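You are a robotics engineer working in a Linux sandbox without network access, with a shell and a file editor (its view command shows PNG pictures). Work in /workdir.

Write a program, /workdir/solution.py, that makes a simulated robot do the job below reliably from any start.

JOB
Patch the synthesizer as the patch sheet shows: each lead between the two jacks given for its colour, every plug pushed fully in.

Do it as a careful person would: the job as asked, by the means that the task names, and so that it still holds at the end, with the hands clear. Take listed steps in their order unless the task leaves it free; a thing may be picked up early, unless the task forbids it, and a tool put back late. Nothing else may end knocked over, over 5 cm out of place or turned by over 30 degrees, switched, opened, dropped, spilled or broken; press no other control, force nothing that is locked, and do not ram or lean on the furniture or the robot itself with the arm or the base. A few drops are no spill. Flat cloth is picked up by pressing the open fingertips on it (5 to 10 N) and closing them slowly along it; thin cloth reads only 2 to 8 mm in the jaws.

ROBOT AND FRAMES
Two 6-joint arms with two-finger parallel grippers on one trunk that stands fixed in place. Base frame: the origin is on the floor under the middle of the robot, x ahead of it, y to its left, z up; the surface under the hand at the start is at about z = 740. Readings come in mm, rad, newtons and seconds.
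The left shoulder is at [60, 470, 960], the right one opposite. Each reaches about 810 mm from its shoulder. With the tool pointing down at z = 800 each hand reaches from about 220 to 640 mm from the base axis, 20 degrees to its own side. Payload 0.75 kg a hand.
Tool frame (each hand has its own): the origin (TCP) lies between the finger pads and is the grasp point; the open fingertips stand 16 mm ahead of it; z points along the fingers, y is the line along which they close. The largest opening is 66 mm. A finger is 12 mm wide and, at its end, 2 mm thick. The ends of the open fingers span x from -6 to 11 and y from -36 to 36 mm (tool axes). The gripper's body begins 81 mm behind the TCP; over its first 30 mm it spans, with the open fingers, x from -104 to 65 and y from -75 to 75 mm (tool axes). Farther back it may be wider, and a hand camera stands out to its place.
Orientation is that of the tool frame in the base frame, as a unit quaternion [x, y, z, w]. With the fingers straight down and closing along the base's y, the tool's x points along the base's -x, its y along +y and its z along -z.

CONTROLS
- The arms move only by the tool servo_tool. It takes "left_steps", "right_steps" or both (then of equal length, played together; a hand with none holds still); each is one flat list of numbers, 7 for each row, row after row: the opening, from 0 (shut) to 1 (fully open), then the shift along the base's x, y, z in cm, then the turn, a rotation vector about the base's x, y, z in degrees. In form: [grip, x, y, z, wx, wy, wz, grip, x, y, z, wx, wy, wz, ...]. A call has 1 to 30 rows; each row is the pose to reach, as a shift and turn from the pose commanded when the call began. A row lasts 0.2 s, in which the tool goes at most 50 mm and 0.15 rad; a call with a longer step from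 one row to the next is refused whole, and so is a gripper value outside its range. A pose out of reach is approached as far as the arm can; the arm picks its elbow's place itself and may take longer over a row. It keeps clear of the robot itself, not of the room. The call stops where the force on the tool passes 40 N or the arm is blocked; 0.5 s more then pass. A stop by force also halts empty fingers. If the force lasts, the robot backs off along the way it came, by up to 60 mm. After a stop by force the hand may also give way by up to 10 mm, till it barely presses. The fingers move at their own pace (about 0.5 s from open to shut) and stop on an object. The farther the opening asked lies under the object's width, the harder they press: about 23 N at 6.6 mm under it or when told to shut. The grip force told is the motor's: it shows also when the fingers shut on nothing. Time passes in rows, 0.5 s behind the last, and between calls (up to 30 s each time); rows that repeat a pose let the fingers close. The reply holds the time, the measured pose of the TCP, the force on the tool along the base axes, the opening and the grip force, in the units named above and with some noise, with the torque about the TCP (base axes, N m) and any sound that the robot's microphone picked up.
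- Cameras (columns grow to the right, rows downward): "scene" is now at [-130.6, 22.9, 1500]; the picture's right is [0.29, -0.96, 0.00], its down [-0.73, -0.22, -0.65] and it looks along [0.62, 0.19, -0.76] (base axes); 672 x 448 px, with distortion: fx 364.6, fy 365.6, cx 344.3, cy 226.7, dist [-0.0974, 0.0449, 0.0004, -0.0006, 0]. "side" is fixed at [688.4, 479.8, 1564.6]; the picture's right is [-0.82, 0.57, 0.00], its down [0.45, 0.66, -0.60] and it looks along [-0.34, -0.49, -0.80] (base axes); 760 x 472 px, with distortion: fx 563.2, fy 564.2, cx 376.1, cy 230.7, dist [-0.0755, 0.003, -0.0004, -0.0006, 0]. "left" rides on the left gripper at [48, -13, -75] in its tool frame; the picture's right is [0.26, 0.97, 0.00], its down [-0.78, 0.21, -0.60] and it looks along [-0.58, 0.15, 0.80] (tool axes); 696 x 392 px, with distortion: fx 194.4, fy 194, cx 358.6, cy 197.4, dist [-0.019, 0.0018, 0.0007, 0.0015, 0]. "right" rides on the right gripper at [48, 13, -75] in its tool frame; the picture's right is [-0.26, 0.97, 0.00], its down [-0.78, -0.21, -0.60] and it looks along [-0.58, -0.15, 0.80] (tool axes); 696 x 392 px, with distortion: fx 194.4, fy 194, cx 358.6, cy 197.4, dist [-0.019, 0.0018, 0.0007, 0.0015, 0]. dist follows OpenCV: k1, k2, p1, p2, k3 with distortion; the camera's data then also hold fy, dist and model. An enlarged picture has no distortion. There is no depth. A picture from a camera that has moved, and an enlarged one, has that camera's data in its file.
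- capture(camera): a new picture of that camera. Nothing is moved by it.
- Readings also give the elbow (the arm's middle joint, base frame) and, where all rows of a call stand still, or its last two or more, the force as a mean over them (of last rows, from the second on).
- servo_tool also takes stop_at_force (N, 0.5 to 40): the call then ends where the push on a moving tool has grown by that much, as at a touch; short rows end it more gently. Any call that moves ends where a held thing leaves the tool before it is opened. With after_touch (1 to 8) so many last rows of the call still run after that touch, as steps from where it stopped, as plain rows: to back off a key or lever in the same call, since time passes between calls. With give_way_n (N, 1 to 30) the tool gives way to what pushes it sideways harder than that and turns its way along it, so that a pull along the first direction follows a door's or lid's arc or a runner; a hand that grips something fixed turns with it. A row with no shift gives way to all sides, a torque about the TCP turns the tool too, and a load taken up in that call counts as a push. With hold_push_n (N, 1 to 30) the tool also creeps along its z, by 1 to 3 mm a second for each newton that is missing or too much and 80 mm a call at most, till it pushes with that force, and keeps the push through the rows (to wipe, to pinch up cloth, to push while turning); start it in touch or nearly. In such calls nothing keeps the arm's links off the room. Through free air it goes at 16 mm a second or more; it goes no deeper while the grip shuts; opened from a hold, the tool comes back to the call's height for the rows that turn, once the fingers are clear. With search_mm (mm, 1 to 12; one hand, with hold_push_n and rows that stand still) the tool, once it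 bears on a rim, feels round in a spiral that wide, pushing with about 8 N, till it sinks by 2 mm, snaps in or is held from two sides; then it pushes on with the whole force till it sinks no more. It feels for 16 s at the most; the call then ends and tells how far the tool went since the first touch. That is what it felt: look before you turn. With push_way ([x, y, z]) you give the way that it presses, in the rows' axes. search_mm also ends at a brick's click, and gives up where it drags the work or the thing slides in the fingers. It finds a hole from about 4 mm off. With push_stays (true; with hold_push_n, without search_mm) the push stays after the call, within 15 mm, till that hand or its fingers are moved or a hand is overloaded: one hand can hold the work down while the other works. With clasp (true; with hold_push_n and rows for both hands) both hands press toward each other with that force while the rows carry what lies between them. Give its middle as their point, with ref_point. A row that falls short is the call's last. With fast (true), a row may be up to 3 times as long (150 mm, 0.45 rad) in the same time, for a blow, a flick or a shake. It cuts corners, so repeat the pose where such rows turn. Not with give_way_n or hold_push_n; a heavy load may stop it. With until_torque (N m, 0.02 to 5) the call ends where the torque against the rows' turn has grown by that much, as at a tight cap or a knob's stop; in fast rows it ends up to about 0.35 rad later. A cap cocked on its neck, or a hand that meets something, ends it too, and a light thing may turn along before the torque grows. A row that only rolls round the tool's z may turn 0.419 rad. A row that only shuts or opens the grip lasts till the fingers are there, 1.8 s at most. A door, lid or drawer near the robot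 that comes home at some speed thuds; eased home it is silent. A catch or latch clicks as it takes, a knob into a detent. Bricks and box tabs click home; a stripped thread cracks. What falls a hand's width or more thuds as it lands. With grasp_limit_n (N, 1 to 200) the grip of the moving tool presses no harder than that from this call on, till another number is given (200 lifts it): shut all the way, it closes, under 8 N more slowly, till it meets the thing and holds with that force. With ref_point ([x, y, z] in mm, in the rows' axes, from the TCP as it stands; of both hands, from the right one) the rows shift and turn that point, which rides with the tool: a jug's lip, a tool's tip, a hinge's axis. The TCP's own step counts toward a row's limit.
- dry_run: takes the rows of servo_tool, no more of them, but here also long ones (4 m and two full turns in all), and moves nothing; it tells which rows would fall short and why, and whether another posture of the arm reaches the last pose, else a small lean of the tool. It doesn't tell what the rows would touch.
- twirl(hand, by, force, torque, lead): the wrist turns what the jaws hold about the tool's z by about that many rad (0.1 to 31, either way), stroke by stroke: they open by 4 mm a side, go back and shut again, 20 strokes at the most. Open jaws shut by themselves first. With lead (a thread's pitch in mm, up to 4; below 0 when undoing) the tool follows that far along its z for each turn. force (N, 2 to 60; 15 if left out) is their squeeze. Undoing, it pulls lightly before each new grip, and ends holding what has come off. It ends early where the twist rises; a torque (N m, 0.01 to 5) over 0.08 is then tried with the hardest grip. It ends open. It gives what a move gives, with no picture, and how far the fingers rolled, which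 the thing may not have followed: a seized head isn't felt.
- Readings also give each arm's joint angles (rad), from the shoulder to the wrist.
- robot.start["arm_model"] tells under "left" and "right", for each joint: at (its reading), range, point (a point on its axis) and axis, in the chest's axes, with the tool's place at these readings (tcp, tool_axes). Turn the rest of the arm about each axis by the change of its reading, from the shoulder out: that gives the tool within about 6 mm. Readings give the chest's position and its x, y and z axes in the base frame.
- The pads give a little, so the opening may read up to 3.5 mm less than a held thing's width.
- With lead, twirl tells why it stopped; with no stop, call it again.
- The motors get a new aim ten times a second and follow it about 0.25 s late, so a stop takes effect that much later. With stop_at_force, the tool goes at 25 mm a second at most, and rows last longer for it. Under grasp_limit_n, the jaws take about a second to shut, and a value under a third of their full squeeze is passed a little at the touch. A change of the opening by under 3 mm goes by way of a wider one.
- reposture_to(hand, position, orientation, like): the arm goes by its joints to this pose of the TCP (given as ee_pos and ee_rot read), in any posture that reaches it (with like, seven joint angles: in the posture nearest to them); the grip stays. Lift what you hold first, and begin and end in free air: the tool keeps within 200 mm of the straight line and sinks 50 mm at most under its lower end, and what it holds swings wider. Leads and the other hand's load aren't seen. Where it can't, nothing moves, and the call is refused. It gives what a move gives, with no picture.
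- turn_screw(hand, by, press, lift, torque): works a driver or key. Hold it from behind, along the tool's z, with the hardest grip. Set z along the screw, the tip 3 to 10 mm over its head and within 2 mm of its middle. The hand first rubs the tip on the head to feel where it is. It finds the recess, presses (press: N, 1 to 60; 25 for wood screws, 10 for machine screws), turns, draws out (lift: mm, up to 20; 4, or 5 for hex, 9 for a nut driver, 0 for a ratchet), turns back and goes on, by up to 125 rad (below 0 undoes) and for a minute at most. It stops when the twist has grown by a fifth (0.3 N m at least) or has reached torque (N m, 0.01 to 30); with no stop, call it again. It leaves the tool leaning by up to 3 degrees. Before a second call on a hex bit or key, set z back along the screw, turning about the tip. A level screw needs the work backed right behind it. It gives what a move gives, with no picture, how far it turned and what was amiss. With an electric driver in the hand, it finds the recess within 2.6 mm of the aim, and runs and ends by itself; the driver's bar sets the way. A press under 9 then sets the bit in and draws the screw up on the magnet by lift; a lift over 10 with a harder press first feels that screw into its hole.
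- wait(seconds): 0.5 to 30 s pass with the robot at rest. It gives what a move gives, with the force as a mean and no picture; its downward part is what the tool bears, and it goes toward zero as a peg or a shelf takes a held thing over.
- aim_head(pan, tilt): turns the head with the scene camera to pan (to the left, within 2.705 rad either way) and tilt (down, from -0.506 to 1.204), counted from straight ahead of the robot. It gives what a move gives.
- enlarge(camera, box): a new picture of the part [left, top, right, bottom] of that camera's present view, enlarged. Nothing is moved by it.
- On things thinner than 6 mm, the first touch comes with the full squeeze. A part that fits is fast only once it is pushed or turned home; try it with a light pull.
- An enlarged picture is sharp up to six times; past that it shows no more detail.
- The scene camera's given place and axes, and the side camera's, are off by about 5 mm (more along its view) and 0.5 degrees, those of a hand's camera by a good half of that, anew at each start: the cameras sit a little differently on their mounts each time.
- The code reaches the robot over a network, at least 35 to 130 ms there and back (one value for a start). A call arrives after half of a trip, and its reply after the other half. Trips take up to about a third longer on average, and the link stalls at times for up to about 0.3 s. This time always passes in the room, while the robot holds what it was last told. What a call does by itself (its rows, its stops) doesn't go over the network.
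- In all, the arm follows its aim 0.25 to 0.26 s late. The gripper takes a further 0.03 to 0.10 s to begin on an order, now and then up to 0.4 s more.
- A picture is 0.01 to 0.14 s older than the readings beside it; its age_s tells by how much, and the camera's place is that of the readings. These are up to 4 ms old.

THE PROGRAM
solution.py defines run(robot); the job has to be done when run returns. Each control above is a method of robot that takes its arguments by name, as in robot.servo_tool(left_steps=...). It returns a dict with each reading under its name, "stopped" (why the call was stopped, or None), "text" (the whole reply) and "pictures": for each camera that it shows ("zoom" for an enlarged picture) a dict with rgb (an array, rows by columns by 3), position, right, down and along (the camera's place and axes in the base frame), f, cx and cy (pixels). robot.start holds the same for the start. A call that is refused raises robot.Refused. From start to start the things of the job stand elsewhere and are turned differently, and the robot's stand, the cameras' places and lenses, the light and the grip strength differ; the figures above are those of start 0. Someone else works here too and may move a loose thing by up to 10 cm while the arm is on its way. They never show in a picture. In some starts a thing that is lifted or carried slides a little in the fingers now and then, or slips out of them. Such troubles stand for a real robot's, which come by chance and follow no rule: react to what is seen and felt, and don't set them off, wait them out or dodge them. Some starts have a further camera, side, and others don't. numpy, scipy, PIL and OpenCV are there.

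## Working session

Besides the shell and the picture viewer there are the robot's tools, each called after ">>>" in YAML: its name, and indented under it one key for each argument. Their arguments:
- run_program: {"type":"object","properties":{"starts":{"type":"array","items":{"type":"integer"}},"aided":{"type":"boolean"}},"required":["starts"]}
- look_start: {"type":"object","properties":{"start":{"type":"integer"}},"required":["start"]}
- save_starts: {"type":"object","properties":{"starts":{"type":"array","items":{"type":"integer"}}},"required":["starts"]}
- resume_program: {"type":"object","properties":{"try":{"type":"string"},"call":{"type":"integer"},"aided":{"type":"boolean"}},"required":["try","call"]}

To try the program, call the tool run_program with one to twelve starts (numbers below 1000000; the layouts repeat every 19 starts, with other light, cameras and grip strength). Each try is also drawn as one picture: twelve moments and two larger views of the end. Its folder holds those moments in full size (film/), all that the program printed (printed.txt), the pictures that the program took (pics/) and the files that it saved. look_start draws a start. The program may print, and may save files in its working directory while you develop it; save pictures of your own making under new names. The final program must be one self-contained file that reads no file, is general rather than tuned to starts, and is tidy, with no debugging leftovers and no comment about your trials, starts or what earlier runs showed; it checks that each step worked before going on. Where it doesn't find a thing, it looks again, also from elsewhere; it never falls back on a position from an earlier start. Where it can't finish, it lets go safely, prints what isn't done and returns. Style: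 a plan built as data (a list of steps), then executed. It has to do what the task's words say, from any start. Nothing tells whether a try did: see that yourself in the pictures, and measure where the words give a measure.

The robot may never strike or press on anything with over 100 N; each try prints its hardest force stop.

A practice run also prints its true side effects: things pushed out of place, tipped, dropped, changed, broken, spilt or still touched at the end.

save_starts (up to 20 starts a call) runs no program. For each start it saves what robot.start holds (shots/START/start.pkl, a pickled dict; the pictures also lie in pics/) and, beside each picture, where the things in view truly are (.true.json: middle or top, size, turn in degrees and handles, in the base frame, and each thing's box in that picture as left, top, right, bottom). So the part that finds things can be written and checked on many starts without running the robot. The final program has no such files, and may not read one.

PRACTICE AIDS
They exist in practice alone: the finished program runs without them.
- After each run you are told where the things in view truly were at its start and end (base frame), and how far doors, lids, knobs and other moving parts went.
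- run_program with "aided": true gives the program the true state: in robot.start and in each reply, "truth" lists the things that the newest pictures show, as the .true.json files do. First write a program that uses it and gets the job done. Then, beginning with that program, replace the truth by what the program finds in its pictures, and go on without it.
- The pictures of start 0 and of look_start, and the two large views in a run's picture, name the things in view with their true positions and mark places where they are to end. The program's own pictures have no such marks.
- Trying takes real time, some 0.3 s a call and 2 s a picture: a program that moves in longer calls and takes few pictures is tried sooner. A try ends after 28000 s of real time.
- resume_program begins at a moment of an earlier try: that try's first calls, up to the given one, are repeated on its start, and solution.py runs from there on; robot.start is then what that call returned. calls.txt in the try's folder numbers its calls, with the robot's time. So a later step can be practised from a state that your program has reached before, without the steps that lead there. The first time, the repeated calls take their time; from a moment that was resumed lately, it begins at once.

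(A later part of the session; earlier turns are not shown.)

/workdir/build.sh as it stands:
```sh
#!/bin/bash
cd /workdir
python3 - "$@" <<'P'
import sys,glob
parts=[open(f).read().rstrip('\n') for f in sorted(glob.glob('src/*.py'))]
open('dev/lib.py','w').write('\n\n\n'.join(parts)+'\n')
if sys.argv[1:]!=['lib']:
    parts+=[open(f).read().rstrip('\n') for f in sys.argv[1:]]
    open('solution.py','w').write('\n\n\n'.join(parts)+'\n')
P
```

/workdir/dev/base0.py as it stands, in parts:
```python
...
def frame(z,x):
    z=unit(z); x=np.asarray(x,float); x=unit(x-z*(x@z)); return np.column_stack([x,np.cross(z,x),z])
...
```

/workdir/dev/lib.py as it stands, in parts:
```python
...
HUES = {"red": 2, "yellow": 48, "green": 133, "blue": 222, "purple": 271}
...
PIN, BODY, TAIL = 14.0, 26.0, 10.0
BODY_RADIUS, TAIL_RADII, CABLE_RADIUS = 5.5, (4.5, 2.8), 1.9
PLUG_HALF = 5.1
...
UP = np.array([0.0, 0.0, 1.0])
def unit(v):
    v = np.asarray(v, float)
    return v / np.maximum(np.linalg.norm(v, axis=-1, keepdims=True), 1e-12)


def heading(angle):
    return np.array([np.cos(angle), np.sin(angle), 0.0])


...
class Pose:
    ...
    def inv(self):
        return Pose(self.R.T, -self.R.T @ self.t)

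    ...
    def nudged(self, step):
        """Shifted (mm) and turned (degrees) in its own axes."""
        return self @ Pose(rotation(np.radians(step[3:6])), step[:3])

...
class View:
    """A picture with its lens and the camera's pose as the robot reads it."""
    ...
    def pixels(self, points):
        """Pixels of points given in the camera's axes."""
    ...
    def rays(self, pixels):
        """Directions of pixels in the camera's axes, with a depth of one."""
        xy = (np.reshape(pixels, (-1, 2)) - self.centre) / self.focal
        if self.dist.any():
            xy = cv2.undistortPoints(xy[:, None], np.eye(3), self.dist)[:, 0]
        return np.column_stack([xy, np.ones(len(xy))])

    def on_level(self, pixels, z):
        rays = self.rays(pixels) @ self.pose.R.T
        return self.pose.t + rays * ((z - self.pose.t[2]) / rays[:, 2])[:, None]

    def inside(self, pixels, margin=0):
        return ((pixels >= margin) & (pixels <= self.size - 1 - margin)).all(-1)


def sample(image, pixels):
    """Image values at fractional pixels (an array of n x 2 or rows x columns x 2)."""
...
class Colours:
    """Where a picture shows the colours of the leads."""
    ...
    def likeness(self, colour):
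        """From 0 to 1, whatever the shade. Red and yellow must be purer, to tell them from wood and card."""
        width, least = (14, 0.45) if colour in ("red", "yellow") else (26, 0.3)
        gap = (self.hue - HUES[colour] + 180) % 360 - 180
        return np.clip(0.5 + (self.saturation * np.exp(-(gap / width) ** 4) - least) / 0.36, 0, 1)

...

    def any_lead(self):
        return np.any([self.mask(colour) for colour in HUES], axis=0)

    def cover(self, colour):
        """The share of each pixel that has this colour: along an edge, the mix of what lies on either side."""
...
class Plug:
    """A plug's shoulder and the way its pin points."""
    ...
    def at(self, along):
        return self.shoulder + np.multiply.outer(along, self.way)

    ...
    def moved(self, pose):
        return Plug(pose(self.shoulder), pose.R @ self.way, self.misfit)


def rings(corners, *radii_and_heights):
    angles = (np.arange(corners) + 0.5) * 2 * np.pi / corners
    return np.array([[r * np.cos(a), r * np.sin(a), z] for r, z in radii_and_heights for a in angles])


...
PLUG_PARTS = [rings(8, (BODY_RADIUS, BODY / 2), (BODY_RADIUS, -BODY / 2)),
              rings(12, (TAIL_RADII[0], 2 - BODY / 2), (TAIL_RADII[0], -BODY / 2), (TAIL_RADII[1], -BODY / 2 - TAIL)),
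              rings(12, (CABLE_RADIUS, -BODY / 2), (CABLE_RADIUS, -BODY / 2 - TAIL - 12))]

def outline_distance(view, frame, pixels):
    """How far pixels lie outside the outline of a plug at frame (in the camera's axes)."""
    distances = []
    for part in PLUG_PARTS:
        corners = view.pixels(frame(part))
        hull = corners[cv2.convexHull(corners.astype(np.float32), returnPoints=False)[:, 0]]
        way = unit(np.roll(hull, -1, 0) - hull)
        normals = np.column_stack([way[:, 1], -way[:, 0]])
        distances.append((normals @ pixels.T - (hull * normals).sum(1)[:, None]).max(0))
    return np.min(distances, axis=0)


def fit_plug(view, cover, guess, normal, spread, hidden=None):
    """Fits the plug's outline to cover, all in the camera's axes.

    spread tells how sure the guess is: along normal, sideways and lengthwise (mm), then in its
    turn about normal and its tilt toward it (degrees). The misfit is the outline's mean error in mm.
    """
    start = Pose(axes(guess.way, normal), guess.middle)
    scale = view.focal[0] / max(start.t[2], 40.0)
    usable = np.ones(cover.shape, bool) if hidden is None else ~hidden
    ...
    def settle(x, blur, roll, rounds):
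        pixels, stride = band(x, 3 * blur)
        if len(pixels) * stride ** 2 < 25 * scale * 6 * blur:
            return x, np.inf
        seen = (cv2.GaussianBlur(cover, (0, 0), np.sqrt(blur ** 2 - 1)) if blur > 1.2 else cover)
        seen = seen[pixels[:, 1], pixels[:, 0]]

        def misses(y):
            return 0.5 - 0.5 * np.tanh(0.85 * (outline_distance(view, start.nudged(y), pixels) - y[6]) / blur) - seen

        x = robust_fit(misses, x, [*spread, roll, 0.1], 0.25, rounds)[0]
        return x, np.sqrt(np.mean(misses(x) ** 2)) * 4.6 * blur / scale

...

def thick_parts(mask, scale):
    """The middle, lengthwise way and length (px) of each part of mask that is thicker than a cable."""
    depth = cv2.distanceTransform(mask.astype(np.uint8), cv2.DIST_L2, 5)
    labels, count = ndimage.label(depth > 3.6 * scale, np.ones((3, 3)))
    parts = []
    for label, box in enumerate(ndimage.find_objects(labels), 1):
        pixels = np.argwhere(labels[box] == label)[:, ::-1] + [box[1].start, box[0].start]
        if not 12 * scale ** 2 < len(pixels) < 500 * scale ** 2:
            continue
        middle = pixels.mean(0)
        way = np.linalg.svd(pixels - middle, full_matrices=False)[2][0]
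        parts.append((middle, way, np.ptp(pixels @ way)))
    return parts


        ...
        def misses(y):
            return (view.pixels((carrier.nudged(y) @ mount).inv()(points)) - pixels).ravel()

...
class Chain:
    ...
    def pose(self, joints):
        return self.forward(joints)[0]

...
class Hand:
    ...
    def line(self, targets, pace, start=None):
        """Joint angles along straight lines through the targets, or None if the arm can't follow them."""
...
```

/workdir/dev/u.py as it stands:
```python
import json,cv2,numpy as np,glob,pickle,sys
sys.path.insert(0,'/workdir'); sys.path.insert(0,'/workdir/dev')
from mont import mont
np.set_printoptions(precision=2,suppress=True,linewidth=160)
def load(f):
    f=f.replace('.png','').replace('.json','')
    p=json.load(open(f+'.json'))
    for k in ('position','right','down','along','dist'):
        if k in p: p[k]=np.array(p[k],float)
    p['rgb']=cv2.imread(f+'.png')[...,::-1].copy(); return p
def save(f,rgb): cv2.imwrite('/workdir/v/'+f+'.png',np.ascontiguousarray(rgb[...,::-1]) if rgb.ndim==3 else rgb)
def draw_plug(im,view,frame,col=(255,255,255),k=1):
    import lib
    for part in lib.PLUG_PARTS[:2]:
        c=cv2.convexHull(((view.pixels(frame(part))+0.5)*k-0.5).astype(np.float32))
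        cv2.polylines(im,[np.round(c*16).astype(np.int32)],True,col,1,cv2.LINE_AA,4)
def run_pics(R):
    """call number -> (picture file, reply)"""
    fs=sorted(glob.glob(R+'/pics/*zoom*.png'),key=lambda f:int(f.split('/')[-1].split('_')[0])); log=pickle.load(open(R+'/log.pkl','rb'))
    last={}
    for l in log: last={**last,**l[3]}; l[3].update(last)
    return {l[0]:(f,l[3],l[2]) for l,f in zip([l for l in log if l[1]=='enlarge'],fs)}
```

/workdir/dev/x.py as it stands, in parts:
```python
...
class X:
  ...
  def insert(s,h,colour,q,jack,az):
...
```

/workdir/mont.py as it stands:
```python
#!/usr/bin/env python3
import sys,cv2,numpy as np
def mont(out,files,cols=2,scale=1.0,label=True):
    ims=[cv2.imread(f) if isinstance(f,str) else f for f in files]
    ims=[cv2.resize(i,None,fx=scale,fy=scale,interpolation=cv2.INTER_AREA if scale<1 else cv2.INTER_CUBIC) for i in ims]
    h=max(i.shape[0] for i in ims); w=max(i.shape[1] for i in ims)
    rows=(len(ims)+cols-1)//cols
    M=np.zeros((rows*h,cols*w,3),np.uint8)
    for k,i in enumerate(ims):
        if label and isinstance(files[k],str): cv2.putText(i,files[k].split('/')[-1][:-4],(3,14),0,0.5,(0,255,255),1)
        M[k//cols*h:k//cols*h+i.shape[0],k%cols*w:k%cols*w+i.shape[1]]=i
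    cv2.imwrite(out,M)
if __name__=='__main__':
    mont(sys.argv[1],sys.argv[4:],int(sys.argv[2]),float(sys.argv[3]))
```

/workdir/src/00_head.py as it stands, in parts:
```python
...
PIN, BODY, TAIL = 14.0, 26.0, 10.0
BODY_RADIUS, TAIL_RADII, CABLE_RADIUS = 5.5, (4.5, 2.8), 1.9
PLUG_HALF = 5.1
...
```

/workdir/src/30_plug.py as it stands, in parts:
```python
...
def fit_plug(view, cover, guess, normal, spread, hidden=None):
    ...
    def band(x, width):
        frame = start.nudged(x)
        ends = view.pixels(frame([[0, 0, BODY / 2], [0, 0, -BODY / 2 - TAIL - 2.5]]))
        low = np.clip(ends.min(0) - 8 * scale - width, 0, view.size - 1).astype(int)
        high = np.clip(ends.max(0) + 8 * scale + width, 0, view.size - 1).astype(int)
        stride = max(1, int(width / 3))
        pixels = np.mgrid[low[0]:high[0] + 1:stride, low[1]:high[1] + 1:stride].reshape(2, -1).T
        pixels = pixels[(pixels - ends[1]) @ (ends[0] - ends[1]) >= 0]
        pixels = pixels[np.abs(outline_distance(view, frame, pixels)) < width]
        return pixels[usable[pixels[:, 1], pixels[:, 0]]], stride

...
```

```bash
cd /workdir && cp src/30_plug.py dev/old_plug.py && python3 - <<'E'
p='src/30_plug.py'; s=open(p).read()
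s=s[:s.index('def thick_parts')]+'''def plug_shapes(cover, hidden, scale, most=4):
    """Where cover looks like a plug seen at scale (px per mm): (its middle, its way in the picture), best first."""
    grain = 0.6
    signed = cv2.resize((2 * cover - 1) * ~hidden, None, fx=grain / scale, fy=grain / scale,
                        interpolation=cv2.INTER_AREA)
    rows, columns = np.mgrid[-18:19, -18:19] / grain
    angles = np.radians(np.arange(0, 360, 12))
    scores = []
    for angle in angles:
        along = (columns * np.cos(angle) + rows * np.sin(angle)) / 0.95
        aside = np.abs(rows * np.cos(angle) - columns * np.sin(angle))
        radius = np.interp(along, [-BODY / 2 - TAIL, -BODY / 2], [TAIL_RADII[1], PLUG_HALF])
        outside = np.maximum(aside - radius, along - BODY / 2)
        kernel = -np.tanh(outside) * (outside < 3.5) * (along > -BODY / 2 - TAIL) * (1 + (along > BODY / 2))
        scores.append(cv2.filter2D(signed, -1, kernel / np.abs(kernel).sum(), borderType=cv2.BORDER_CONSTANT))
    best, turn = np.max(scores, axis=0), np.argmax(scores, axis=0)
    shapes = []
    while len(shapes) < most and best.max() > 0.42:
        column, row = cv2.minMaxLoc(best)[3]
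        shapes.append(((np.array([column, row]) + 0.5) * scale / grain - 0.5, heading(angles[turn[row, column]])[:2]))
        plug_shapes.scores = getattr(plug_shapes, 'scores', [])[-9:] + [round(float(best.max()), 2)] #DEV
        cv2.line(best, *[tuple(int(n) for n in np.round([column, row] + end * grain * shapes[-1][1]))
                         for end in (12, -18)], 0, int(15 * grain))
    return shapes


def slanted_ways(view, pixel, way, slants):
    """The ray through a pixel, and the ways in space that show there along a way in the picture."""
    ray, ahead = unit(view.rays([pixel, pixel + way]))
    return ray, [np.cos(slant) * unit(ahead - ray) + np.sin(slant) * ray for slant in np.radians(slants)]


def resting_plug(view, cover, hidden, pixel, way, level):
    """The plug, lying or leaning on a level, that shows at a pixel of a far camera; in the base frame."""
    up = view.pose.R.T @ UP
    fits = []
    for sense in (1, -1):
        ray, ways = slanted_ways(view, pixel, sense * way, (-50, -25, 0, 25, 50))
        flat = unit(ways[2] - ray * (ways[2] @ up) / (ray @ up))
        for guess in [flat] + [w for w in ways if w @ up < -0.2]:
            height = level + max(PLUG_HALF, 1.5 - (PIN + BODY / 2) * (guess @ up))
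            middle = ray * (height - view.pose.t[2]) / (ray @ up)
            spread = [0.3, 5, 5, 15, 1 if guess is flat else 10]
            plug = fit_plug(view, cover, Plug(middle + guess * BODY / 2, guess), up if guess is flat else ray,
                            spread, hidden)
            fits.append((plug.misfit * (0.8 if guess is flat else 1), plug))
    resting_plug.fits = fits #DEV
    return min(fits, key=lambda fit: fit[0])[1].moved(view.pose)
'''
open(p,'w').write(s)
p='src/20_colour.py'; s=open(p).read()
s=s.replace('''    def any_lead(self):
        return np.any([self.mask(colour) for colour in HUES], axis=0)
''','''    def leads(self, but=None, margin=1):
        """The pixels on or near any lead but that of one colour."""
        mask = np.any([self.mask(colour) for colour in HUES if colour != but], axis=0).astype(np.uint8)
        return cv2.dilate(mask, np.ones((2 * margin + 1,) * 2, np.uint8)) > 0
''')
open(p,'w').write(s)
E
./build.sh lib; cat > dev/t10.py <<'E'
import sys,time; sys.path.insert(0,'dev')
from u import *
from lib import *
outs=[]
for s in range(1,7):
    R=run_pics(f'runs/017_start{s}')
    T=[t for n in R for t in R[n][1]['truth'] if t['name'].endswith('plug')]
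    w=View(load(R[5][0])); W=Colours(w.rgb)
    for i,c in enumerate(HUES):
        plug_shapes.scores=[]; t=time.time()
        sh=plug_shapes(W.likeness(c),W.leads(c,0),w.focal[0]/950,8); print(s,c,'wide',plug_shapes.scores,[w.on_level(p,745)[0,:2].astype(int).tolist() for p,_ in sh],round(time.time()-t,2))
        v=View(load(R[8+i][0])); C=Colours(v.rgb); cov=C.cover(c); hid=C.leads(c)
        sc=v.focal[0]/v.pose.inv()(v.on_level(v.size/2,745))[0,2]
        im=v.rgb.copy()
        for px,way in plug_shapes(cov,hid,sc):
            t=time.time(); p=resting_plug(v,cov,hid,px,way,740)
            tt=min([t for t in T if t['name']==c+' plug'],key=lambda t:np.linalg.norm(t['centre']-p.at(-11)))
            print('    ',(p.at(-11)-tt['centre']).round(),round((np.degrees(np.arctan2(p.way[1],p.way[0]))-tt['yaw']-90+180)%360-180),round(p.way[2],2),round(p.misfit,2),sorted(round(float(f[0]),2) for f in resting_plug.fits)[:3],round(time.time()-t,2))
E
python3 dev/t10.py
```

```text
1 red wide [0.84, 0.83, 0.74, 0.52, 0.49, 0.47, 0.44, 0.44] [[378, 158], [413, 133], [811, 162], [363, 135], [370, 397], [397, 109], [776, 155], [480, -252]] 0.59
     [-12.   5.   0.] 0 0.01 0.15 [0.12, 0.12, 0.71] 0.1
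     [-13.   5.   0.] 0 0.01 0.16 [0.13, 0.15, 0.73] 0.1
     [-21.  -9.   0.] -1 0.02 0.84 [0.67, 0.85, 1.02] 0.1
     [-23. -10.   0.] -1 0.02 0.87 [0.7, 0.86, 1.06] 0.1
1 yellow wide [0.79, 0.78, 0.74, 0.66, 0.65, 0.58, 0.57, 0.56] [[419, -181], [380, -195], [743, 157], [679, 360], [644, 330], [699, 436], [847, 638], [663, 474]] 0.54
     [-13.   9.  -0.] 1 -0.02 0.2 [0.16, 0.18, 0.72] 0.1
     [-13.   9.  -0.] 1 -0.01 0.2 [0.16, 0.18, 0.74] 0.09
     [-18.  22.  -0.] 1 0.0 0.83 [0.67, 0.78, 1.01] 0.09
     [-20.  26.  -0.] 1 0.01 0.89 [0.71, 0.91, 1.07] 0.09
1 green wide [0.77, 0.73, 0.67, 0.45, 0.44, 0.44, 0.43, 0.43] [[480, -252], [485, -296], [714, 146], [378, 158], [413, 133], [776, 155], [808, 166], [743, 151]] 0.56
     [-14.  10.   0.] -1 0.03 0.51 [0.41, 0.46, 0.54] 0.09
     [-24.  16.  12.] -4 0.13 0.4 [0.4, 0.41, 0.51] 0.09
     [ 4. 13. -0.] 2 -0.02 0.98 [0.78, 0.95, 0.97] 0.09
     [125.  19.  -0.] -96 0.02 1.15 [0.92, 0.93, 1.14] 0.07
1 blue wide [0.76, 0.66, 0.63, 0.61, 0.58, 0.57, 0.55, 0.55] [[776, 155], [303, 125], [262, 115], [339, 7], [309, 101], [267, 92], [271, 72], [330, 35]] 0.51
     [-11.   5.  -1.] 0 -0.03 0.17 [0.13, 0.19, 0.2] 0.1
     [-10.   5.  -0.] -1 -0.03 0.16 [0.13, 0.18, 0.19] 0.1
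     [ -6. -10.  -0.] -1 0.02 0.8 [0.64, 0.7, 0.78] 0.1
     [ -7. -12.  -1.] 0 0.01 0.84 [0.67, 0.75, 0.79] 0.1
1 purple wide [0.73, 0.72, 0.68, 0.58, 0.58, 0.54, 0.48, 0.46] [[298, -231], [685, 146], [257, -241], [292, -206], [251, -217], [223, -122], [246, -199], [227, -142]] 0.56
     [-11.  10.  -0.] 1 -0.03 0.21 [0.17, 0.2, 0.7] 0.1
     [-11.   9.  -0.] 0 -0.02 0.19 [0.15, 0.18, 0.68] 0.1
     [-15.  23.  -0.] 1 -0.02 0.74 [0.59, 0.76, 0.95] 0.1
     [-15.  25.  -0.] 1 -0.01 0.78 [0.63, 0.84, 1.0] 0.1
2 red wide [0.81, 0.8, 0.73, 0.61, 0.56, 0.5, 0.45, 0.44] [[355, 185], [312, 179], [847, 219], [316, 154], [359, 159], [321, 484], [390, -231], [329, 482]] 0.35
     [-4. -3.  0.] 0 -0.01 0.14 [0.11, 0.16, 0.16] 0.09
     [-4. -3.  0.] 0 -0.01 0.14 [0.12, 0.15, 0.16] 0.09
     [ -2. -18.  -0.] -2 -0.01 0.72 [0.58, 0.69, 0.73] 0.09
     [ -2. -19.  -0.] -2 -0.01 0.76 [0.61, 0.74, 0.77] 0.09
2 yellow wide [0.77, 0.75, 0.74, 0.64, 0.62, 0.59, 0.59, 0.59] [[352, -162], [309, -156], [780, 212], [600, 425], [600, 445], [312, -131], [652, 535], [641, 440]] 0.36
     [-2. -1. -0.] 1 -0.01 0.2 [0.16, 0.21, 0.21] 0.09
     [-1. -1. -0.] 1 -0.01 0.21 [0.16, 0.2, 0.21] 0.09
     [ 1. 14. -0.] 4 -0.02 0.72 [0.57, 0.71, 0.73] 0.09
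     [ 0. 16. -0.] 4 -0.02 0.75 [0.6, 0.75, 0.76] 0.09
2 green wide [0.79, 0.79, 0.68, 0.47, 0.46, 0.45, 0.43, 0.43] [[390, -231], [407, -190], [749, 204], [436, -203], [314, 178], [357, 185], [354, -163], [311, -156]] 0.4
     [-10.   3.  13.] 0 -0.04 0.34 [0.34, 0.35, 0.46] 0.11
     [-3. -0.  0.] 0 0.01 0.45 [0.36, 0.47, 0.49] 0.09
     [15. -9. -0.] 1 -0.04 0.84 [0.67, 0.81, 0.82] 0.1
     [-54.  26.   0.] 108 0.0 0.11 [0.09, 0.58, inf] 0.06
2 blue wide [0.74, 0.65, 0.61, 0.61, 0.59, 0.57, 0.54, 0.51] [[815, 216], [249, 151], [251, 128], [251, 97], [252, 73], [224, 3], [259, 29], [254, 55]] 0.37
     [-3. -3. -0.] -1 -0.01 0.16 [0.13, 0.15, 0.16] 0.1
     [ -2. -21.  -0.] -2 -0.01 0.7 [0.56, 0.72, 0.74] 0.09
     [61. 27.  0.] 6 0.0 0.13 [0.11, 0.59, inf] 0.06
     [   8. -120.   -0.] -174 0.02 0.81 [0.65, 0.69, 0.76] 0.09
2 purple wide [0.73, 0.72, 0.7, 0.61, 0.58, 0.53, 0.51, 0.48] [[287, -72], [720, 201], [251, -65], [254, -41], [292, -48], [259, -18], [259, 21], [316, 43]] 0.36
     [-2. -2. -0.] 1 -0.04 0.2 [0.16, 0.22, 0.23] 0.1
     [-1. -2. -0.] 1 -0.01 0.23 [0.18, 0.23, 0.24] 0.1
     [ 1. 16. -0.] 4 -0.03 0.72 [0.58, 0.7, 0.71] 0.1
     [ 1. 17. -0.] 4 -0.03 0.69 [0.55, 0.69, 0.72] 0.1
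3 red wide [0.83, 0.82, 0.75, 0.5, 0.5, 0.47, 0.46, 0.46] [[327, 37], [369, 26], [866, 86], [358, 1], [338, 354], [432, -375], [405, -341], [359, -274]] 0.36
     [ 3.  9. -1.] 0 0.01 0.16 [0.13, 0.15, 0.56] 0.1
     [3. 9. 0.] -1 0.01 0.15 [0.12, 0.14, 0.14] 0.1
     [-2. -3. -1.] -2 -0.01 0.62 [0.5, 0.6, 0.84] 0.1
     [-3. -9. -0.] -2 0.02 0.68 [0.54, 0.69, 0.7] 0.1
3 yellow wide [0.8, 0.77, 0.73, 0.66, 0.65, 0.64, 0.62, 0.59] [[359, -274], [316, -269], [797, 80], [318, -245], [616, 283], [653, 314], [361, -250], [673, 390]] 0.35
     [ 0. 10. -0.] 0 -0.01 0.17 [0.14, 0.15, 0.61] 0.1
     [ 1. 11. -0.] 0 -0.0 0.16 [0.13, 0.16, 0.57] 0.1
     [ 2. 24. -0.] 2 -0.01 0.64 [0.51, 0.55, 0.83] 0.1
     [ 2. 24. -0.] 2 -0.01 0.68 [0.54, 0.65, 0.85] 0.1
3 green wide [0.86, 0.84, 0.71, 0.52, 0.51, 0.46, 0.45, 0.45] [[432, -375], [405, -341], [765, 81], [452, -359], [426, -325], [359, -274], [292, -185], [369, 26]] 0.33
     [-1. 10. -0.] 0 0.0 0.33 [0.26, 0.35, 0.35] 0.08
     [ 0. 11. -0.] 0 0.0 0.29 [0.23, 0.32, 0.32] 0.09
     [11. 20. -0.] 1 0.03 0.66 [0.53, 0.65, 0.67] 0.08
     [10. 19. -0.] 1 0.03 0.68 [0.54, 0.65, 0.68] 0.08
3 blue wide [0.76, 0.69, 0.65, 0.6, 0.59, 0.55, 0.53, 0.53] [[832, 86], [284, 90], [246, 67], [292, 68], [254, 44], [261, 18], [297, 50], [280, -36]] 0.38
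     [ 5.  8. -0.] -1 0.0 0.15 [0.12, 0.21, 0.21] 0.1
     [ 4. 10. -0.] 0 0.01 0.14 [0.11, 0.2, 0.2] 0.1
     [ 9. -7. -0.] -1 0.02 0.6 [0.48, 0.64, 0.65] 0.1
     [11. -9. -0.] -2 0.01 0.65 [0.52, 0.66, 0.67] 0.1
3 purple wide [0.76, 0.74, 0.72, 0.64, 0.61, 0.51, 0.5, 0.5] [[292, -187], [246, -204], [735, 86], [245, -180], [289, -162], [285, -143], [226, -80], [243, -163]] 0.34
     [ 2. 10. -0.] -1 0.01 0.16 [0.13, 0.15, 0.53] 0.1
     [ 2. 10. -1.] -1 -0.01 0.17 [0.14, 0.16, 0.56] 0.08
     [ 0. 25. -0.] 1 -0.01 0.57 [0.46, 0.57, 0.63] 0.09
     [-0. 27. -1.] -1 0.0 0.62 [0.5, 0.65, 0.67] 0.1
4 red wide [0.91, 0.86, 0.82, 0.62, 0.57, 0.5, 0.46, 0.46] [[370, 105], [326, 103], [815, 191], [328, 79], [372, 80], [332, 383], [747, 180], [780, 179]] 0.34
     [  2. -10.   0.] -1 -0.02 0.17 [0.14, 0.17, 0.18] 0.11
     [  2. -10.   0.] -1 -0.02 0.15 [0.12, 0.16, 0.17] 0.11
     [  3. -25.  -0.] -3 -0.02 0.68 [0.54, 0.61, 0.71] 0.1
     [  3. -28.  -0.] -2 -0.01 0.73 [0.58, 0.7, 0.71] 0.1
4 yellow wide [0.8, 0.79, 0.76, 0.67, 0.65, 0.61, 0.61, 0.6] [[747, 180], [358, -272], [321, -247], [611, 316], [611, 336], [371, -251], [663, 422], [629, 462]] 0.38
     [  3. -11.  -0.] 0 0.01 0.19 [0.16, 0.23, 0.24] 0.11
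     [  4. -11.  -0.] 1 0.01 0.19 [0.15, 0.25, 0.25] 0.1
     [12.  2. -0.] 2 0.01 0.71 [0.57, 0.65, 0.73] 0.1
     [12.  3. -0.] 2 0.02 0.68 [0.54, 0.66, 0.7] 0.1
4 green wide [0.83, 0.81, 0.75, 0.53, 0.5, 0.49, 0.47, 0.46] [[481, -326], [455, -289], [717, 169], [370, 105], [476, -273], [326, 103], [815, 191], [747, 180]] 0.34
     [  4. -12.  -0.] 1 -0.01 0.37 [0.29, 0.35, 0.41] 0.1
     [  6. -11.   0.] -2 0.07 0.37 [0.29, 0.34, 0.34] 0.08
     [17. -3. -0.] 4 0.01 0.69 [0.55, 0.7, 0.73] 0.1
     [18. -3. -0.] 2 0.02 0.71 [0.57, 0.75, 0.76] 0.09
4 blue wide [0.8, 0.74, 0.7, 0.59, 0.59, 0.57, 0.55, 0.54] [[780, 185], [328, 192], [288, 212], [314, 168], [275, 188], [224, 86], [256, 155], [305, 150]] 0.36
     [  2. -10.   0.] 1 0.04 0.16 [0.13, 0.15, 0.59] 0.1
     [  2. -10.  -0.] 1 0.02 0.14 [0.11, 0.16, 0.58] 0.11
     [  2. -98.   0.] 30 0.0 0.12 [0.1, 0.53, inf] 0.06
     [ 46. -95.   0.] 30 0.0 0.12 [0.09, 0.54, inf] 0.06
4 purple wide [0.77, 0.72, 0.6, 0.53, 0.51, 0.5, 0.5, 0.5] [[686, 164], [261, -277], [256, -253], [370, 105], [251, -235], [229, -141], [245, -210], [243, -183]] 0.36
     [  3. -11.  -0.] -1 0.03 0.15 [0.12, 0.14, 0.56] 0.1
     [-0.  4. -0.] 1 -0.01 0.57 [0.46, 0.65, 0.8] 0.11
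     [69. 26. -0.] 136 0.02 0.68 [0.55, inf, inf] 0.05
5 red wide [0.8, 0.79, 0.75, 0.5, 0.49, 0.48, 0.46, 0.45] [[731, 233], [360, 132], [320, 116], [326, 426], [368, 108], [328, 92], [671, 227], [612, 212]] 0.54
     [ -1. -11.   0.] 0 0.01 0.16 [0.13, 0.19, 0.2] 0.09
     [ -0. -11.   0.] 0 0.01 0.15 [0.12, 0.18, 0.19] 0.09
     [  5. -26.  -0.] -1 0.02 0.78 [0.62, 0.71, 0.77] 0.1
     [  5. -26.  -0.] -1 0.02 0.81 [0.65, 0.72, 0.79] 0.1
5 yellow wide [0.8, 0.8, 0.76, 0.63, 0.62, 0.59, 0.59, 0.58] [[356, -135], [668, 221], [315, -150], [644, 376], [641, 396], [657, 472], [349, -109], [310, -126]] 0.53
     [ -0. -10.  -0.] 0 -0.0 0.16 [0.13, 0.15, 0.67] 0.09
     [ -0. -10.  -0.] 0 -0.0 0.14 [0.11, 0.13, 0.65] 0.09
     [-5.  5. -0.] 1 0.0 0.77 [0.61, 0.79, 0.95] 0.1
     [-5.  7. -0.] 1 0.01 0.79 [0.63, 0.78, 0.99] 0.1
5 green wide [0.77, 0.74, 0.72, 0.47, 0.46, 0.45, 0.44, 0.44] [[538, -321], [533, -278], [641, 216], [731, 239], [671, 227], [612, 212], [360, 132], [699, 233]] 0.52
     [  1. -10.   0.] 0 0.01 0.47 [0.38, 0.43, 0.51] 0.11
     [  1. -10.   0.] 0 -0.0 0.46 [0.37, 0.47, 0.49] 0.11
     [19. -6. -0.] 6 -0.04 0.93 [0.74, 0.9, 0.94] 0.11
     [23. -6. -0.] 8 -0.04 0.95 [0.76, 0.95, 0.96] 0.1
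5 blue wide [0.78, 0.71, 0.65, 0.62, 0.62, 0.61, 0.61, 0.57] [[699, 227], [268, 122], [225, 124], [222, 93], [268, 97], [221, 71], [268, 78], [268, 59]] 0.55
     [ -0. -10.   0.] 0 -0.01 0.18 [0.14, 0.2, 0.21] 0.11
     [ -1. -10.   0.] 1 -0.0 0.37 [0.3, 0.38, 0.39] 0.1
     [ -1. -23.   0.] -27 -0.71 0.54 [0.54, 0.57, 0.73] 0.1
     [ -0. -29.  -0.] 0 -0.01 0.79 [0.63, 0.75, 0.77] 0.09
5 purple wide [0.77, 0.69, 0.64, 0.59, 0.57, 0.52, 0.49, 0.48] [[612, 218], [268, -138], [228, -124], [234, -102], [274, -115], [239, -85], [244, -66], [283, -85]] 0.51
     [  1. -10.  -1.] 0 -0.04 0.19 [0.16, 0.2, 0.21] 0.1
     [ 1. -9. -1.] 0 -0.03 0.19 [0.15, 0.21, 0.22] 0.1
     [ 5.  7. -1.] 1 0.01 0.72 [0.58, 0.69, 0.72] 0.1
     [ 6.  7. -1.] 0 -0.01 0.77 [0.61, 0.73, 0.74] 0.1
6 red wide [0.82, 0.8, 0.8, 0.6, 0.58, 0.51, 0.48, 0.47] [[337, 110], [380, 99], [860, 213], [335, 85], [378, 74], [333, 402], [288, -233], [792, 203]] 0.37
     [2. 5. 0.] -1 -0.01 0.17 [0.13, 0.15, 0.64] 0.1
     [2. 6. 0.] -1 0.01 0.18 [0.14, 0.15, 0.16] 0.09
     [-0. -9. -0.] -2 0.01 0.71 [0.57, 0.7, 0.74] 0.09
     [ -0. -13.  -0.] -2 0.0 0.74 [0.59, 0.76, 0.76] 0.09
6 yellow wide [0.8, 0.79, 0.76, 0.66, 0.64, 0.63, 0.63, 0.6] [[370, -253], [792, 209], [327, -259], [615, 335], [325, -234], [615, 355], [369, -227], [668, 443]] 0.36
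     [-0.  5. -0.] 0 0.0 0.18 [0.15, 0.17, 0.63] 0.09
     [-0.  5. -0.] 0 0.01 0.17 [0.14, 0.16, 0.61] 0.09
     [-2. 20. -0.] 1 0.01 0.74 [0.59, 0.74, 0.88] 0.09
     [-2. 21. -0.] 1 0.02 0.71 [0.57, 0.73, 0.87] 0.09
6 green wide [0.8, 0.76, 0.74, 0.48, 0.47, 0.47, 0.47, 0.47] [[436, -340], [452, -299], [758, 203], [288, -233], [337, 110], [380, 99], [792, 203], [370, -253]] 0.34
     [-1.  6.  0.] 0 0.02 0.42 [0.34, 0.39, 0.45] 0.09
     [-1.  5.  0.] 0 0.03 0.44 [0.36, 0.44, 0.46] 0.09
     [-77.  51.   0.] 116 -0.01 0.12 [0.09, 0.57, 0.66] 0.06
     [-121.   46.    0.] 116 -0.01 0.12 [0.09, 0.57, inf] 0.06
6 blue wide [0.77, 0.69, 0.67, 0.6, 0.6, 0.54, 0.54, 0.54] [[827, 213], [291, 84], [257, 70], [265, 49], [300, 61], [346, -25], [273, 31], [278, 11]] 0.38
     [ 1.  5. -1.] 1 0.0 0.15 [0.12, 0.19, 0.2] 0.09
     [0. 5. 0.] -1 -0.01 0.15 [0.12, 0.21, 0.22] 0.09
     [  7. -10.  -0.] -1 0.03 0.68 [0.54, 0.67, 0.7] 0.1
     [  7. -10.  -1.] 1 0.01 0.69 [0.55, 0.68, 0.71] 0.09
6 purple wide [0.79, 0.78, 0.73, 0.64, 0.64, 0.58, 0.52, 0.5] [[288, -233], [728, 198], [244, -231], [290, -209], [246, -208], [246, -189], [246, -171], [244, -153]] 0.33
     [-0.  5. -0.] 0 0.0 0.22 [0.18, 0.19, 0.61] 0.09
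     [-1.  5. -0.] 0 0.0 0.18 [0.15, 0.17, 0.56] 0.09
     [ 0. 19. -0.] 2 -0.02 0.58 [0.47, 0.58, 0.84] 0.1
     [ 0. 21. -0.] 2 -0.01 0.66 [0.53, 0.69, 0.89] 0.1
```

```bash
cd /workdir && python3 - <<'E'
import sys,time; sys.path.insert(0,'dev')
from u import *
from lib import *
outs=[]
for s,i,c in ((1,2,'green'),(6,2,'green'),(1,3,'blue')):
    R=run_pics(f'runs/017_start{s}')
    v=View(load(R[8+i][0])); C=Colours(v.rgb); cov=C.cover(c); hid=C.leads(c)
    b=np.s_[150:300,240:440]
    outs+=[v.rgb[b][...,::-1].copy()]+[cv2.cvtColor((x[b]*255).astype(np.uint8),cv2.COLOR_GRAY2BGR) for x in (C.likeness(c),cov,C.saturation)]
mont('v/a.png',outs,4,2)
E
```

```text
(no output)
```

View /workdir/v/a.png

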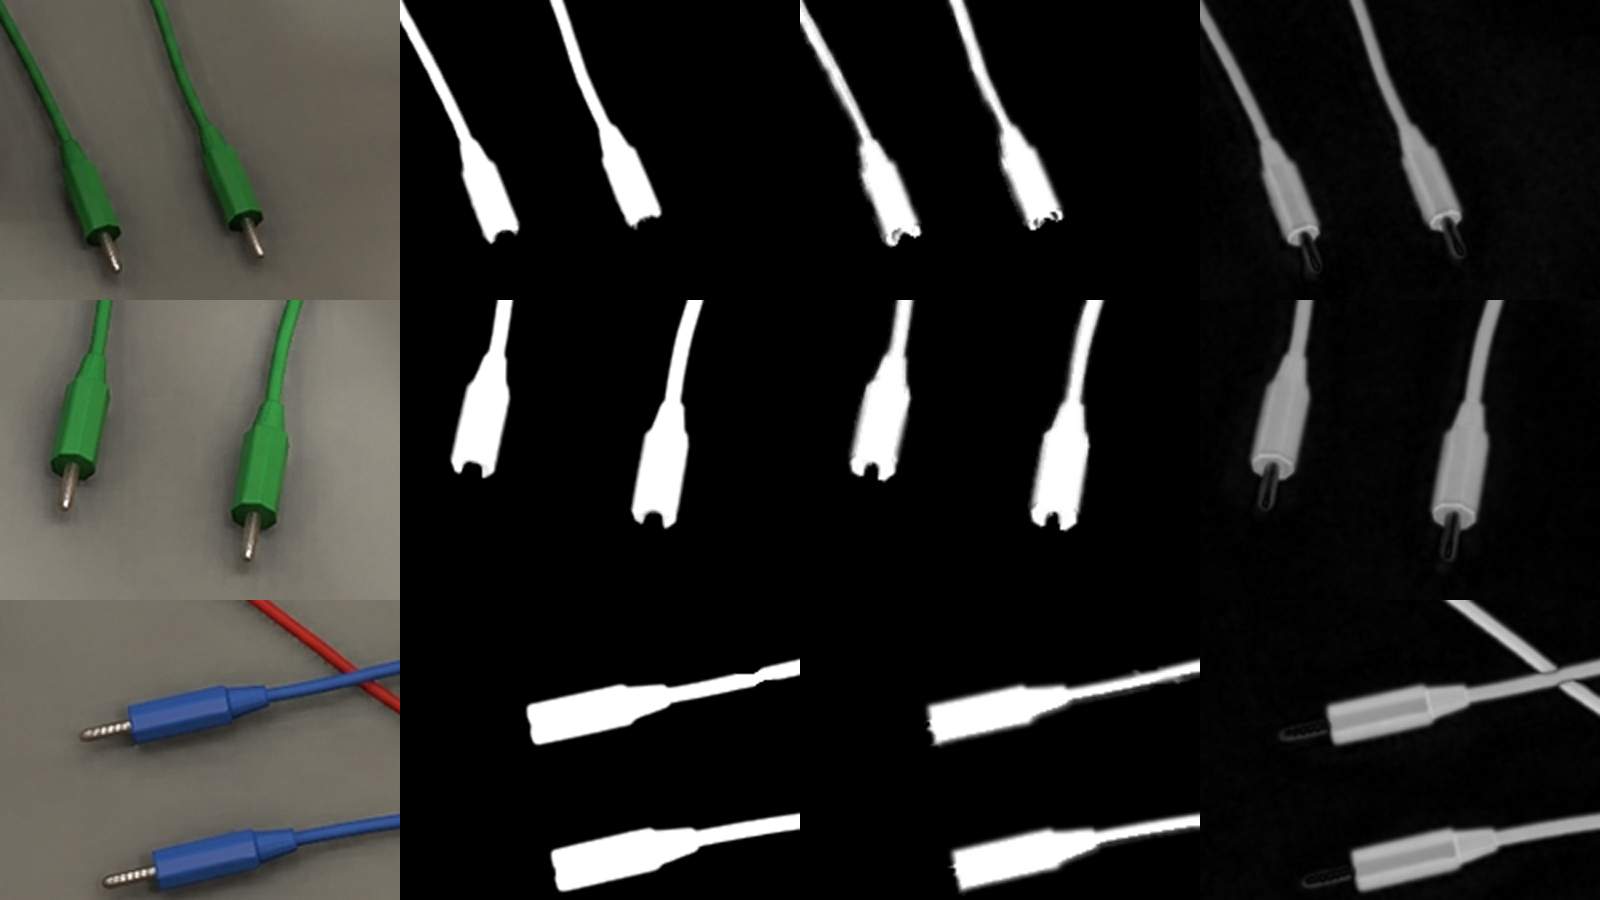

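```bash
cd /workdir && python3 - <<'E'
p='src/30_plug.py'; s=open(p).read()
a=s.index('def outline_distance'); b=s.index('def fit_plug')
s=s[:a].rstrip('\n')+'''
PLUG_PIN = rings(12, (PIN_RADIUS, BODY / 2), (PIN_RADIUS, BODY / 2 + PIN))


def outline_distance(view, frame, pixels):
    """How far pixels lie outside the coloured outline of a plug at frame (in the camera's axes)."""
    def outside(part):
        corners = view.pixels(frame(part))
        hull = corners[cv2.convexHull(corners.astype(np.float32), returnPoints=False)[:, 0]]
        way = unit(np.roll(hull, -1, 0) - hull)
        normals = np.column_stack([way[:, 1], -way[:, 0]])
        return (normals @ pixels.T - (hull * normals).sum(1)[:, None]).max(0)

    distance = np.min([outside(part) for part in PLUG_PARTS], axis=0)
    pin_in_front = frame.R[:, 2] @ frame([0, 0, BODY / 2]) < 0
    return np.maximum(distance, -outside(PLUG_PIN)) if pin_in_front else distance


'''+s[b:]
s=s.replace("np.sqrt(np.mean(misses(x) ** 2)) * 4.6 * blur / scale","(np.sqrt(np.mean(misses(x) ** 2)) * 4.6 * blur + max(abs(x[6]) - 0.7, 0)) / scale")
s=s.replace("""        scores.append(cv2.filter2D(signed, -1, kernel / np.abs(kernel).sum(), borderType=cv2.BORDER_CONSTANT))""",
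"""        kernel /= 2 * np.where(kernel > 0, kernel[kernel > 0].sum(), -kernel[kernel < 0].sum())
        scores.append(cv2.filter2D(signed, -1, kernel, borderType=cv2.BORDER_CONSTANT))""")
s=s.replace("for end in (12, -18)], 0, int(15 * grain))","for end in (12, -24)], 0, int(15 * grain))")
open(p,'w').write(s)
p='src/00_head.py'; s=open(p).read()
s=s.replace("BODY_RADIUS, TAIL_RADII, CABLE_RADIUS = 5.5,","PIN_RADIUS, BODY_RADIUS, TAIL_RADII, CABLE_RADIUS = 1.75, 5.5,")
open(p,'w').write(s)
E
./build.sh lib; cat > dev/t10.py <<'E'
import sys,time; sys.path.insert(0,'dev')
from u import *
from lib import *
outs=[]
for s in (1,2,5):
    R=run_pics(f'runs/017_start{s}')
    T=[t for n in R for t in R[n][1]['truth'] if t['name'].endswith('plug')]
    w=View(load(R[5][0])); W=Colours(w.rgb)
    for i,c in enumerate(HUES):
        plug_shapes.scores=[]; t=time.time()
        sh=plug_shapes(W.likeness(c),W.leads(c,0),w.focal[0]/950,6); print(s,c,plug_shapes.scores,end=' ')
        v=View(load(R[8+i][0])); C=Colours(v.rgb); cov=C.cover(c); hid=C.leads(c)
        sc=v.focal[0]/v.pose.inv()(v.on_level(v.size/2,745))[0,2]
        im=v.rgb.copy()
        for px,way in plug_shapes(cov,hid,sc):
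            t=time.time(); p=resting_plug(v,cov,hid,px,way,740)
            print('|',round(p.way[2],2),round(p.misfit,2),end=' ')
        print()
E
python3 dev/t10.py
```

```text
1 red [0.84, 0.83, 0.72, 0.49, 0.43, 0.42] | 0.01 0.15 | 0.01 0.16 | -0.0 1.54 | -0.04 1.54 
1 yellow [0.79, 0.78, 0.72, 0.66, 0.65, 0.58] | -0.02 0.24 | -0.01 0.21 | 0.05 0.28 | 0.06 0.33 
1 green [0.76, 0.73, 0.64, 0.44, 0.43] | -0.01 0.34 | 0.01 0.42 
1 blue [0.74, 0.68, 0.65, 0.57, 0.57, 0.56] | -0.03 0.17 | -0.03 0.16 | -0.23 1.31 | -0.02 0.17 
1 purple [0.73, 0.7, 0.69, 0.55, 0.53, 0.5] | -0.22 0.2 | -0.21 0.18 | -0.01 0.16 | -0.01 0.16 
2 red [0.81, 0.8, 0.72, 0.53, 0.5, 0.49] | -0.01 0.14 | -0.01 0.14 | -0.02 1.17 | -0.03 1.26 
2 yellow [0.77, 0.76, 0.73, 0.64, 0.62, 0.6] | -0.01 0.2 | -0.01 0.23 | -0.03 1.22 | 0.21 0.12 
2 green [0.79, 0.79, 0.65, 0.42] | 0.01 0.3 | -0.01 0.29 
2 blue [0.72, 0.68, 0.62, 0.59, 0.57, 0.56] | -0.01 0.19 | -0.02 1.2 | 0.0 0.14 | 0.04 1.11 
2 purple [0.73, 0.72, 0.69, 0.57, 0.54, 0.5] | -0.49 0.22 | -0.47 0.23 | 0.01 1.24 | 0.0 0.12 
5 red [0.79, 0.79, 0.75, 0.5, 0.43] | -0.02 0.17 | -0.02 0.15 | 0.01 1.26 | -0.0 0.14 
5 yellow [0.8, 0.78, 0.76, 0.63, 0.63, 0.59] | -0.0 0.17 | -0.21 0.13 | -0.01 1.35 | -0.0 1.35 
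5 green [0.77, 0.74, 0.69, 0.43, 0.43] | -0.01 0.29 | -0.03 0.26 
5 blue [0.76, 0.73, 0.68, 0.63, 0.62, 0.6] | -0.01 0.18 | -0.0 0.37 | -0.0 1.11 | -0.0 0.14 
5 purple [0.75, 0.7, 0.64, 0.57, 0.53, 0.49] | -0.47 0.21 | -0.45 0.2 | -0.0 0.12 | -0.01 0.14 
```

```bash
cd /workdir && python3 - <<'E'
p='src/30_plug.py'; s=open(p).read()
s=s.replace("max(abs(x[6]) - 0.7, 0)","max(abs(x[6]) - 1.3, 0)")
s=s.replace("""        kernel = -np.tanh(outside) * (outside < 3.5) * (along > -BODY / 2 - TAIL) * (1 + (along > BODY / 2))
""","""        telling = np.where(along > BODY / 2, 2, np.clip(aside - 1.5, 0.2, 1) * (along > -BODY / 2 - TAIL))
        kernel = np.tanh(0.5 - outside) * (outside < 4) * telling
""")
open(p,'w').write(s)
E
./build.sh lib; sed -i 's/W.likeness(c)/W.cover(c)/; s/round(p.misfit,2),end/round(p.misfit,2),p.middle[:2].astype(int),end/' dev/t10.py; python3 dev/t10.py
```

```text
1 red [0.68, 0.63, 0.62, 0.48, 0.44, 0.42] | 0.01 0.15 [376 156] | 0.01 0.16 [411 132] | 0.0 0.14 [304 122] 
1 yellow [0.6, 0.6, 0.59, 0.58, 0.57, 0.57] | -0.02 0.2 [ 380 -193] | -0.01 0.2 [ 420 -179] | -0.01 0.17 [ 297 -227] 
1 green [0.66, 0.63, 0.56, 0.48, 0.42] | -0.01 0.34 [ 478 -253] | 0.01 0.42 [ 484 -296] | -0.01 0.15 [ 420 -179] 
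1 blue [0.67, 0.63, 0.6, 0.47, 0.44] | -0.03 0.16 [262 112] | -0.03 0.17 [304 122] | -0.98 0.99 [352 281] | -0.02 0.17 [411 132] 
1 purple [0.67, 0.61, 0.6, 0.45, 0.42, 0.42] | -0.02 0.19 [ 256 -238] | -0.03 0.21 [ 298 -227] | -0.01 0.16 [ 379 -193] 
2 red [0.66, 0.66, 0.64, 0.49, 0.48, 0.42] | -0.01 0.14 [314 177] | -0.01 0.14 [357 184] | -0.0 0.12 [249 146] 
2 yellow [0.69, 0.67, 0.63, 0.62, 0.59, 0.58] | -0.01 0.21 [ 311 -154] | -0.01 0.2 [ 354 -161] | 0.0 0.13 [288 -69] | 0.0 0.13 [252 -62] 
2 green [0.66, 0.64, 0.64, 0.47, 0.43, 0.42] | 0.01 0.3 [ 387 -229] | -0.01 0.29 [ 406 -189] | 0.0 0.11 [ 353 -160] 
2 blue [0.67, 0.61, 0.49, 0.43, 0.43, 0.42] | -0.01 0.16 [249 146] | 0.0 0.13 [314 176] | 0.06 0.84 [260  41] 
2 purple [0.65, 0.64, 0.62, 0.43, 0.42] | -0.04 0.2 [252 -62] | -0.01 0.23 [288 -69] | 0.0 0.11 [ 310 -154] | 0.0 0.12 [ 353 -160] 
5 red [0.68, 0.63, 0.61, 0.48, 0.48, 0.44] | -0.01 0.16 [320 116] | -0.02 0.17 [361 131] | -0.0 0.14 [268 118] 
5 yellow [0.66, 0.65, 0.62, 0.61, 0.58, 0.58] | -0.0 0.14 [ 316 -148] | -0.0 0.16 [ 356 -131] | 0.0 0.13 [ 268 -135] 
5 green [0.68, 0.6, 0.58, 0.49, 0.44, 0.43] | -0.01 0.29 [ 538 -320] | -0.03 0.26 [ 531 -277] 
5 blue [0.68, 0.64, 0.61, 0.48, 0.45, 0.44] | -0.0 0.37 [224 120] | -0.01 0.18 [268 118] | -0.0 0.14 [320 116] 
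5 purple [0.69, 0.65, 0.64, 0.48, 0.48, 0.45] | -0.03 0.19 [ 230 -120] | -0.04 0.19 [ 268 -135] | -0.0 0.12 [ 356 -131] | -0.01 0.14 [ 316 -147] 
```

```bash
cd /workdir && python3 - <<'E'
p='src/30_plug.py'; s=open(p).read()
s=s.replace("def plug_shapes(cover, hidden, scale, most=4):","def plug_shapes(cover, scale, most=4):")
s=s.replace("""    signed = cv2.resize((2 * cover - 1) * ~hidden, None, fx=grain / scale, fy=grain / scale,
                        interpolation=cv2.INTER_AREA)
""","""    coarse = cv2.resize(cover, None, fx=grain / scale, fy=grain / scale, interpolation=cv2.INTER_AREA)
""")
s=s.replace("kernel /= 2 * np.where","kernel /= np.where").replace("filter2D(signed","filter2D(coarse").replace("best.max() > 0.42","best.max() > 0.33")
s=s.replace("""    frame = start.nudged(x)
    plug = Plug(frame([0, 0, BODY / 2]), frame.R[:, 2], misfit)
""","""    frame = start.nudged(x)
    spine = view.pixels(frame(np.outer(np.linspace(-BODY / 2 - TAIL, BODY / 2, 19), UP)))
    if np.mean(sample(cover, spine) * view.inside(spine)) < 0.35:
        misfit = np.inf
    plug = Plug(frame([0, 0, BODY / 2]), frame.R[:, 2], misfit)
""")
open(p,'w').write(s)
E
./build.sh lib; sed -i 's/W.leads(c,0),//; s/cov,hid,sc/cov,sc/' dev/t10.py; python3 dev/t10.py
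```

```text
1 red [0.68, 0.63, 0.62, 0.48, 0.44, 0.41] | 0.01 0.15 [376 156] | 0.01 0.16 [411 132] | 0.07 1.12 [328  89] | -0.6 0.8 [307  66] 
1 yellow [0.6, 0.6, 0.59, 0.58, 0.57, 0.57] | -0.02 0.2 [ 380 -193] | -0.01 0.2 [ 420 -179] | -0.0 1.23 [ 372 -168] 
1 green [0.66, 0.63, 0.56, 0.48, 0.43, 0.42] | -0.01 0.34 [ 478 -253] | 0.01 0.42 [ 484 -296] | 0.08 1.13 [ 556 -285] | 0.04 1.39 [ 513 -290] 
1 blue [0.67, 0.63, 0.6, 0.47, 0.44, 0.41] | -0.03 0.16 [262 112] | -0.03 0.17 [304 122] | -0.98 0.99 [354 282] | -0.93 1.05 [360 284] 
1 purple [0.67, 0.61, 0.6, 0.45, 0.42, 0.39] | -0.02 0.19 [ 256 -238] | -0.03 0.21 [ 298 -227] 
2 red [0.66, 0.66, 0.64, 0.49, 0.49, 0.4] | -0.01 0.14 [314 177] | -0.01 0.14 [357 184] | -0.01 1.0 [319 153] | -0.01 1.03 [362 158] 
2 yellow [0.69, 0.67, 0.63, 0.62, 0.59, 0.58] | -0.01 0.21 [ 311 -154] | -0.01 0.2 [ 354 -161] | -0.01 1.04 [ 359 -134] | -0.01 1.04 [ 315 -129] 
2 green [0.66, 0.64, 0.64, 0.47, 0.38, 0.37] | 0.01 0.3 [ 387 -229] | -0.01 0.29 [ 406 -189] | 0.08 1.18 [ 440 -204] | 0.03 1.11 [ 492 -228] 
2 blue [0.67, 0.61, 0.49, 0.44, 0.43, 0.42] | -0.01 0.16 [249 146] | -0.01 0.97 [252 121] 
2 purple [0.65, 0.64, 0.62, 0.42, 0.4, 0.38] | -0.04 0.2 [252 -62] | -0.01 0.23 [288 -69] | -0.02 0.93 [254 -38] 
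5 red [0.68, 0.63, 0.61, 0.48, 0.48, 0.39] | -0.01 0.16 [320 116] | -0.02 0.17 [361 131] | 0.0 0.96 [327  94] | 0.0 1.12 [370 109] 
5 yellow [0.66, 0.65, 0.62, 0.61, 0.58, 0.58] | -0.0 0.14 [ 316 -148] | -0.0 0.16 [ 356 -131] | 0.06 1.0 [282 -56] | 0.31 0.72 [289 -84] 
5 green [0.68, 0.6, 0.58, 0.49, 0.38, 0.34] | -0.01 0.29 [ 538 -320] | -0.03 0.26 [ 531 -277] | 0.05 1.09 [ 580 -262] | -0.09 1.08 [ 648 -238] 
5 blue [0.68, 0.64, 0.61, 0.54, 0.48, 0.48] | -0.0 0.37 [224 120] | -0.01 0.18 [268 118] | -0.02 0.86 [222  98] | 0.01 inf [266 -11] 
5 purple [0.69, 0.65, 0.64, 0.52, 0.5, 0.48] | -0.03 0.19 [ 230 -120] | -0.04 0.19 [ 268 -135] 
```

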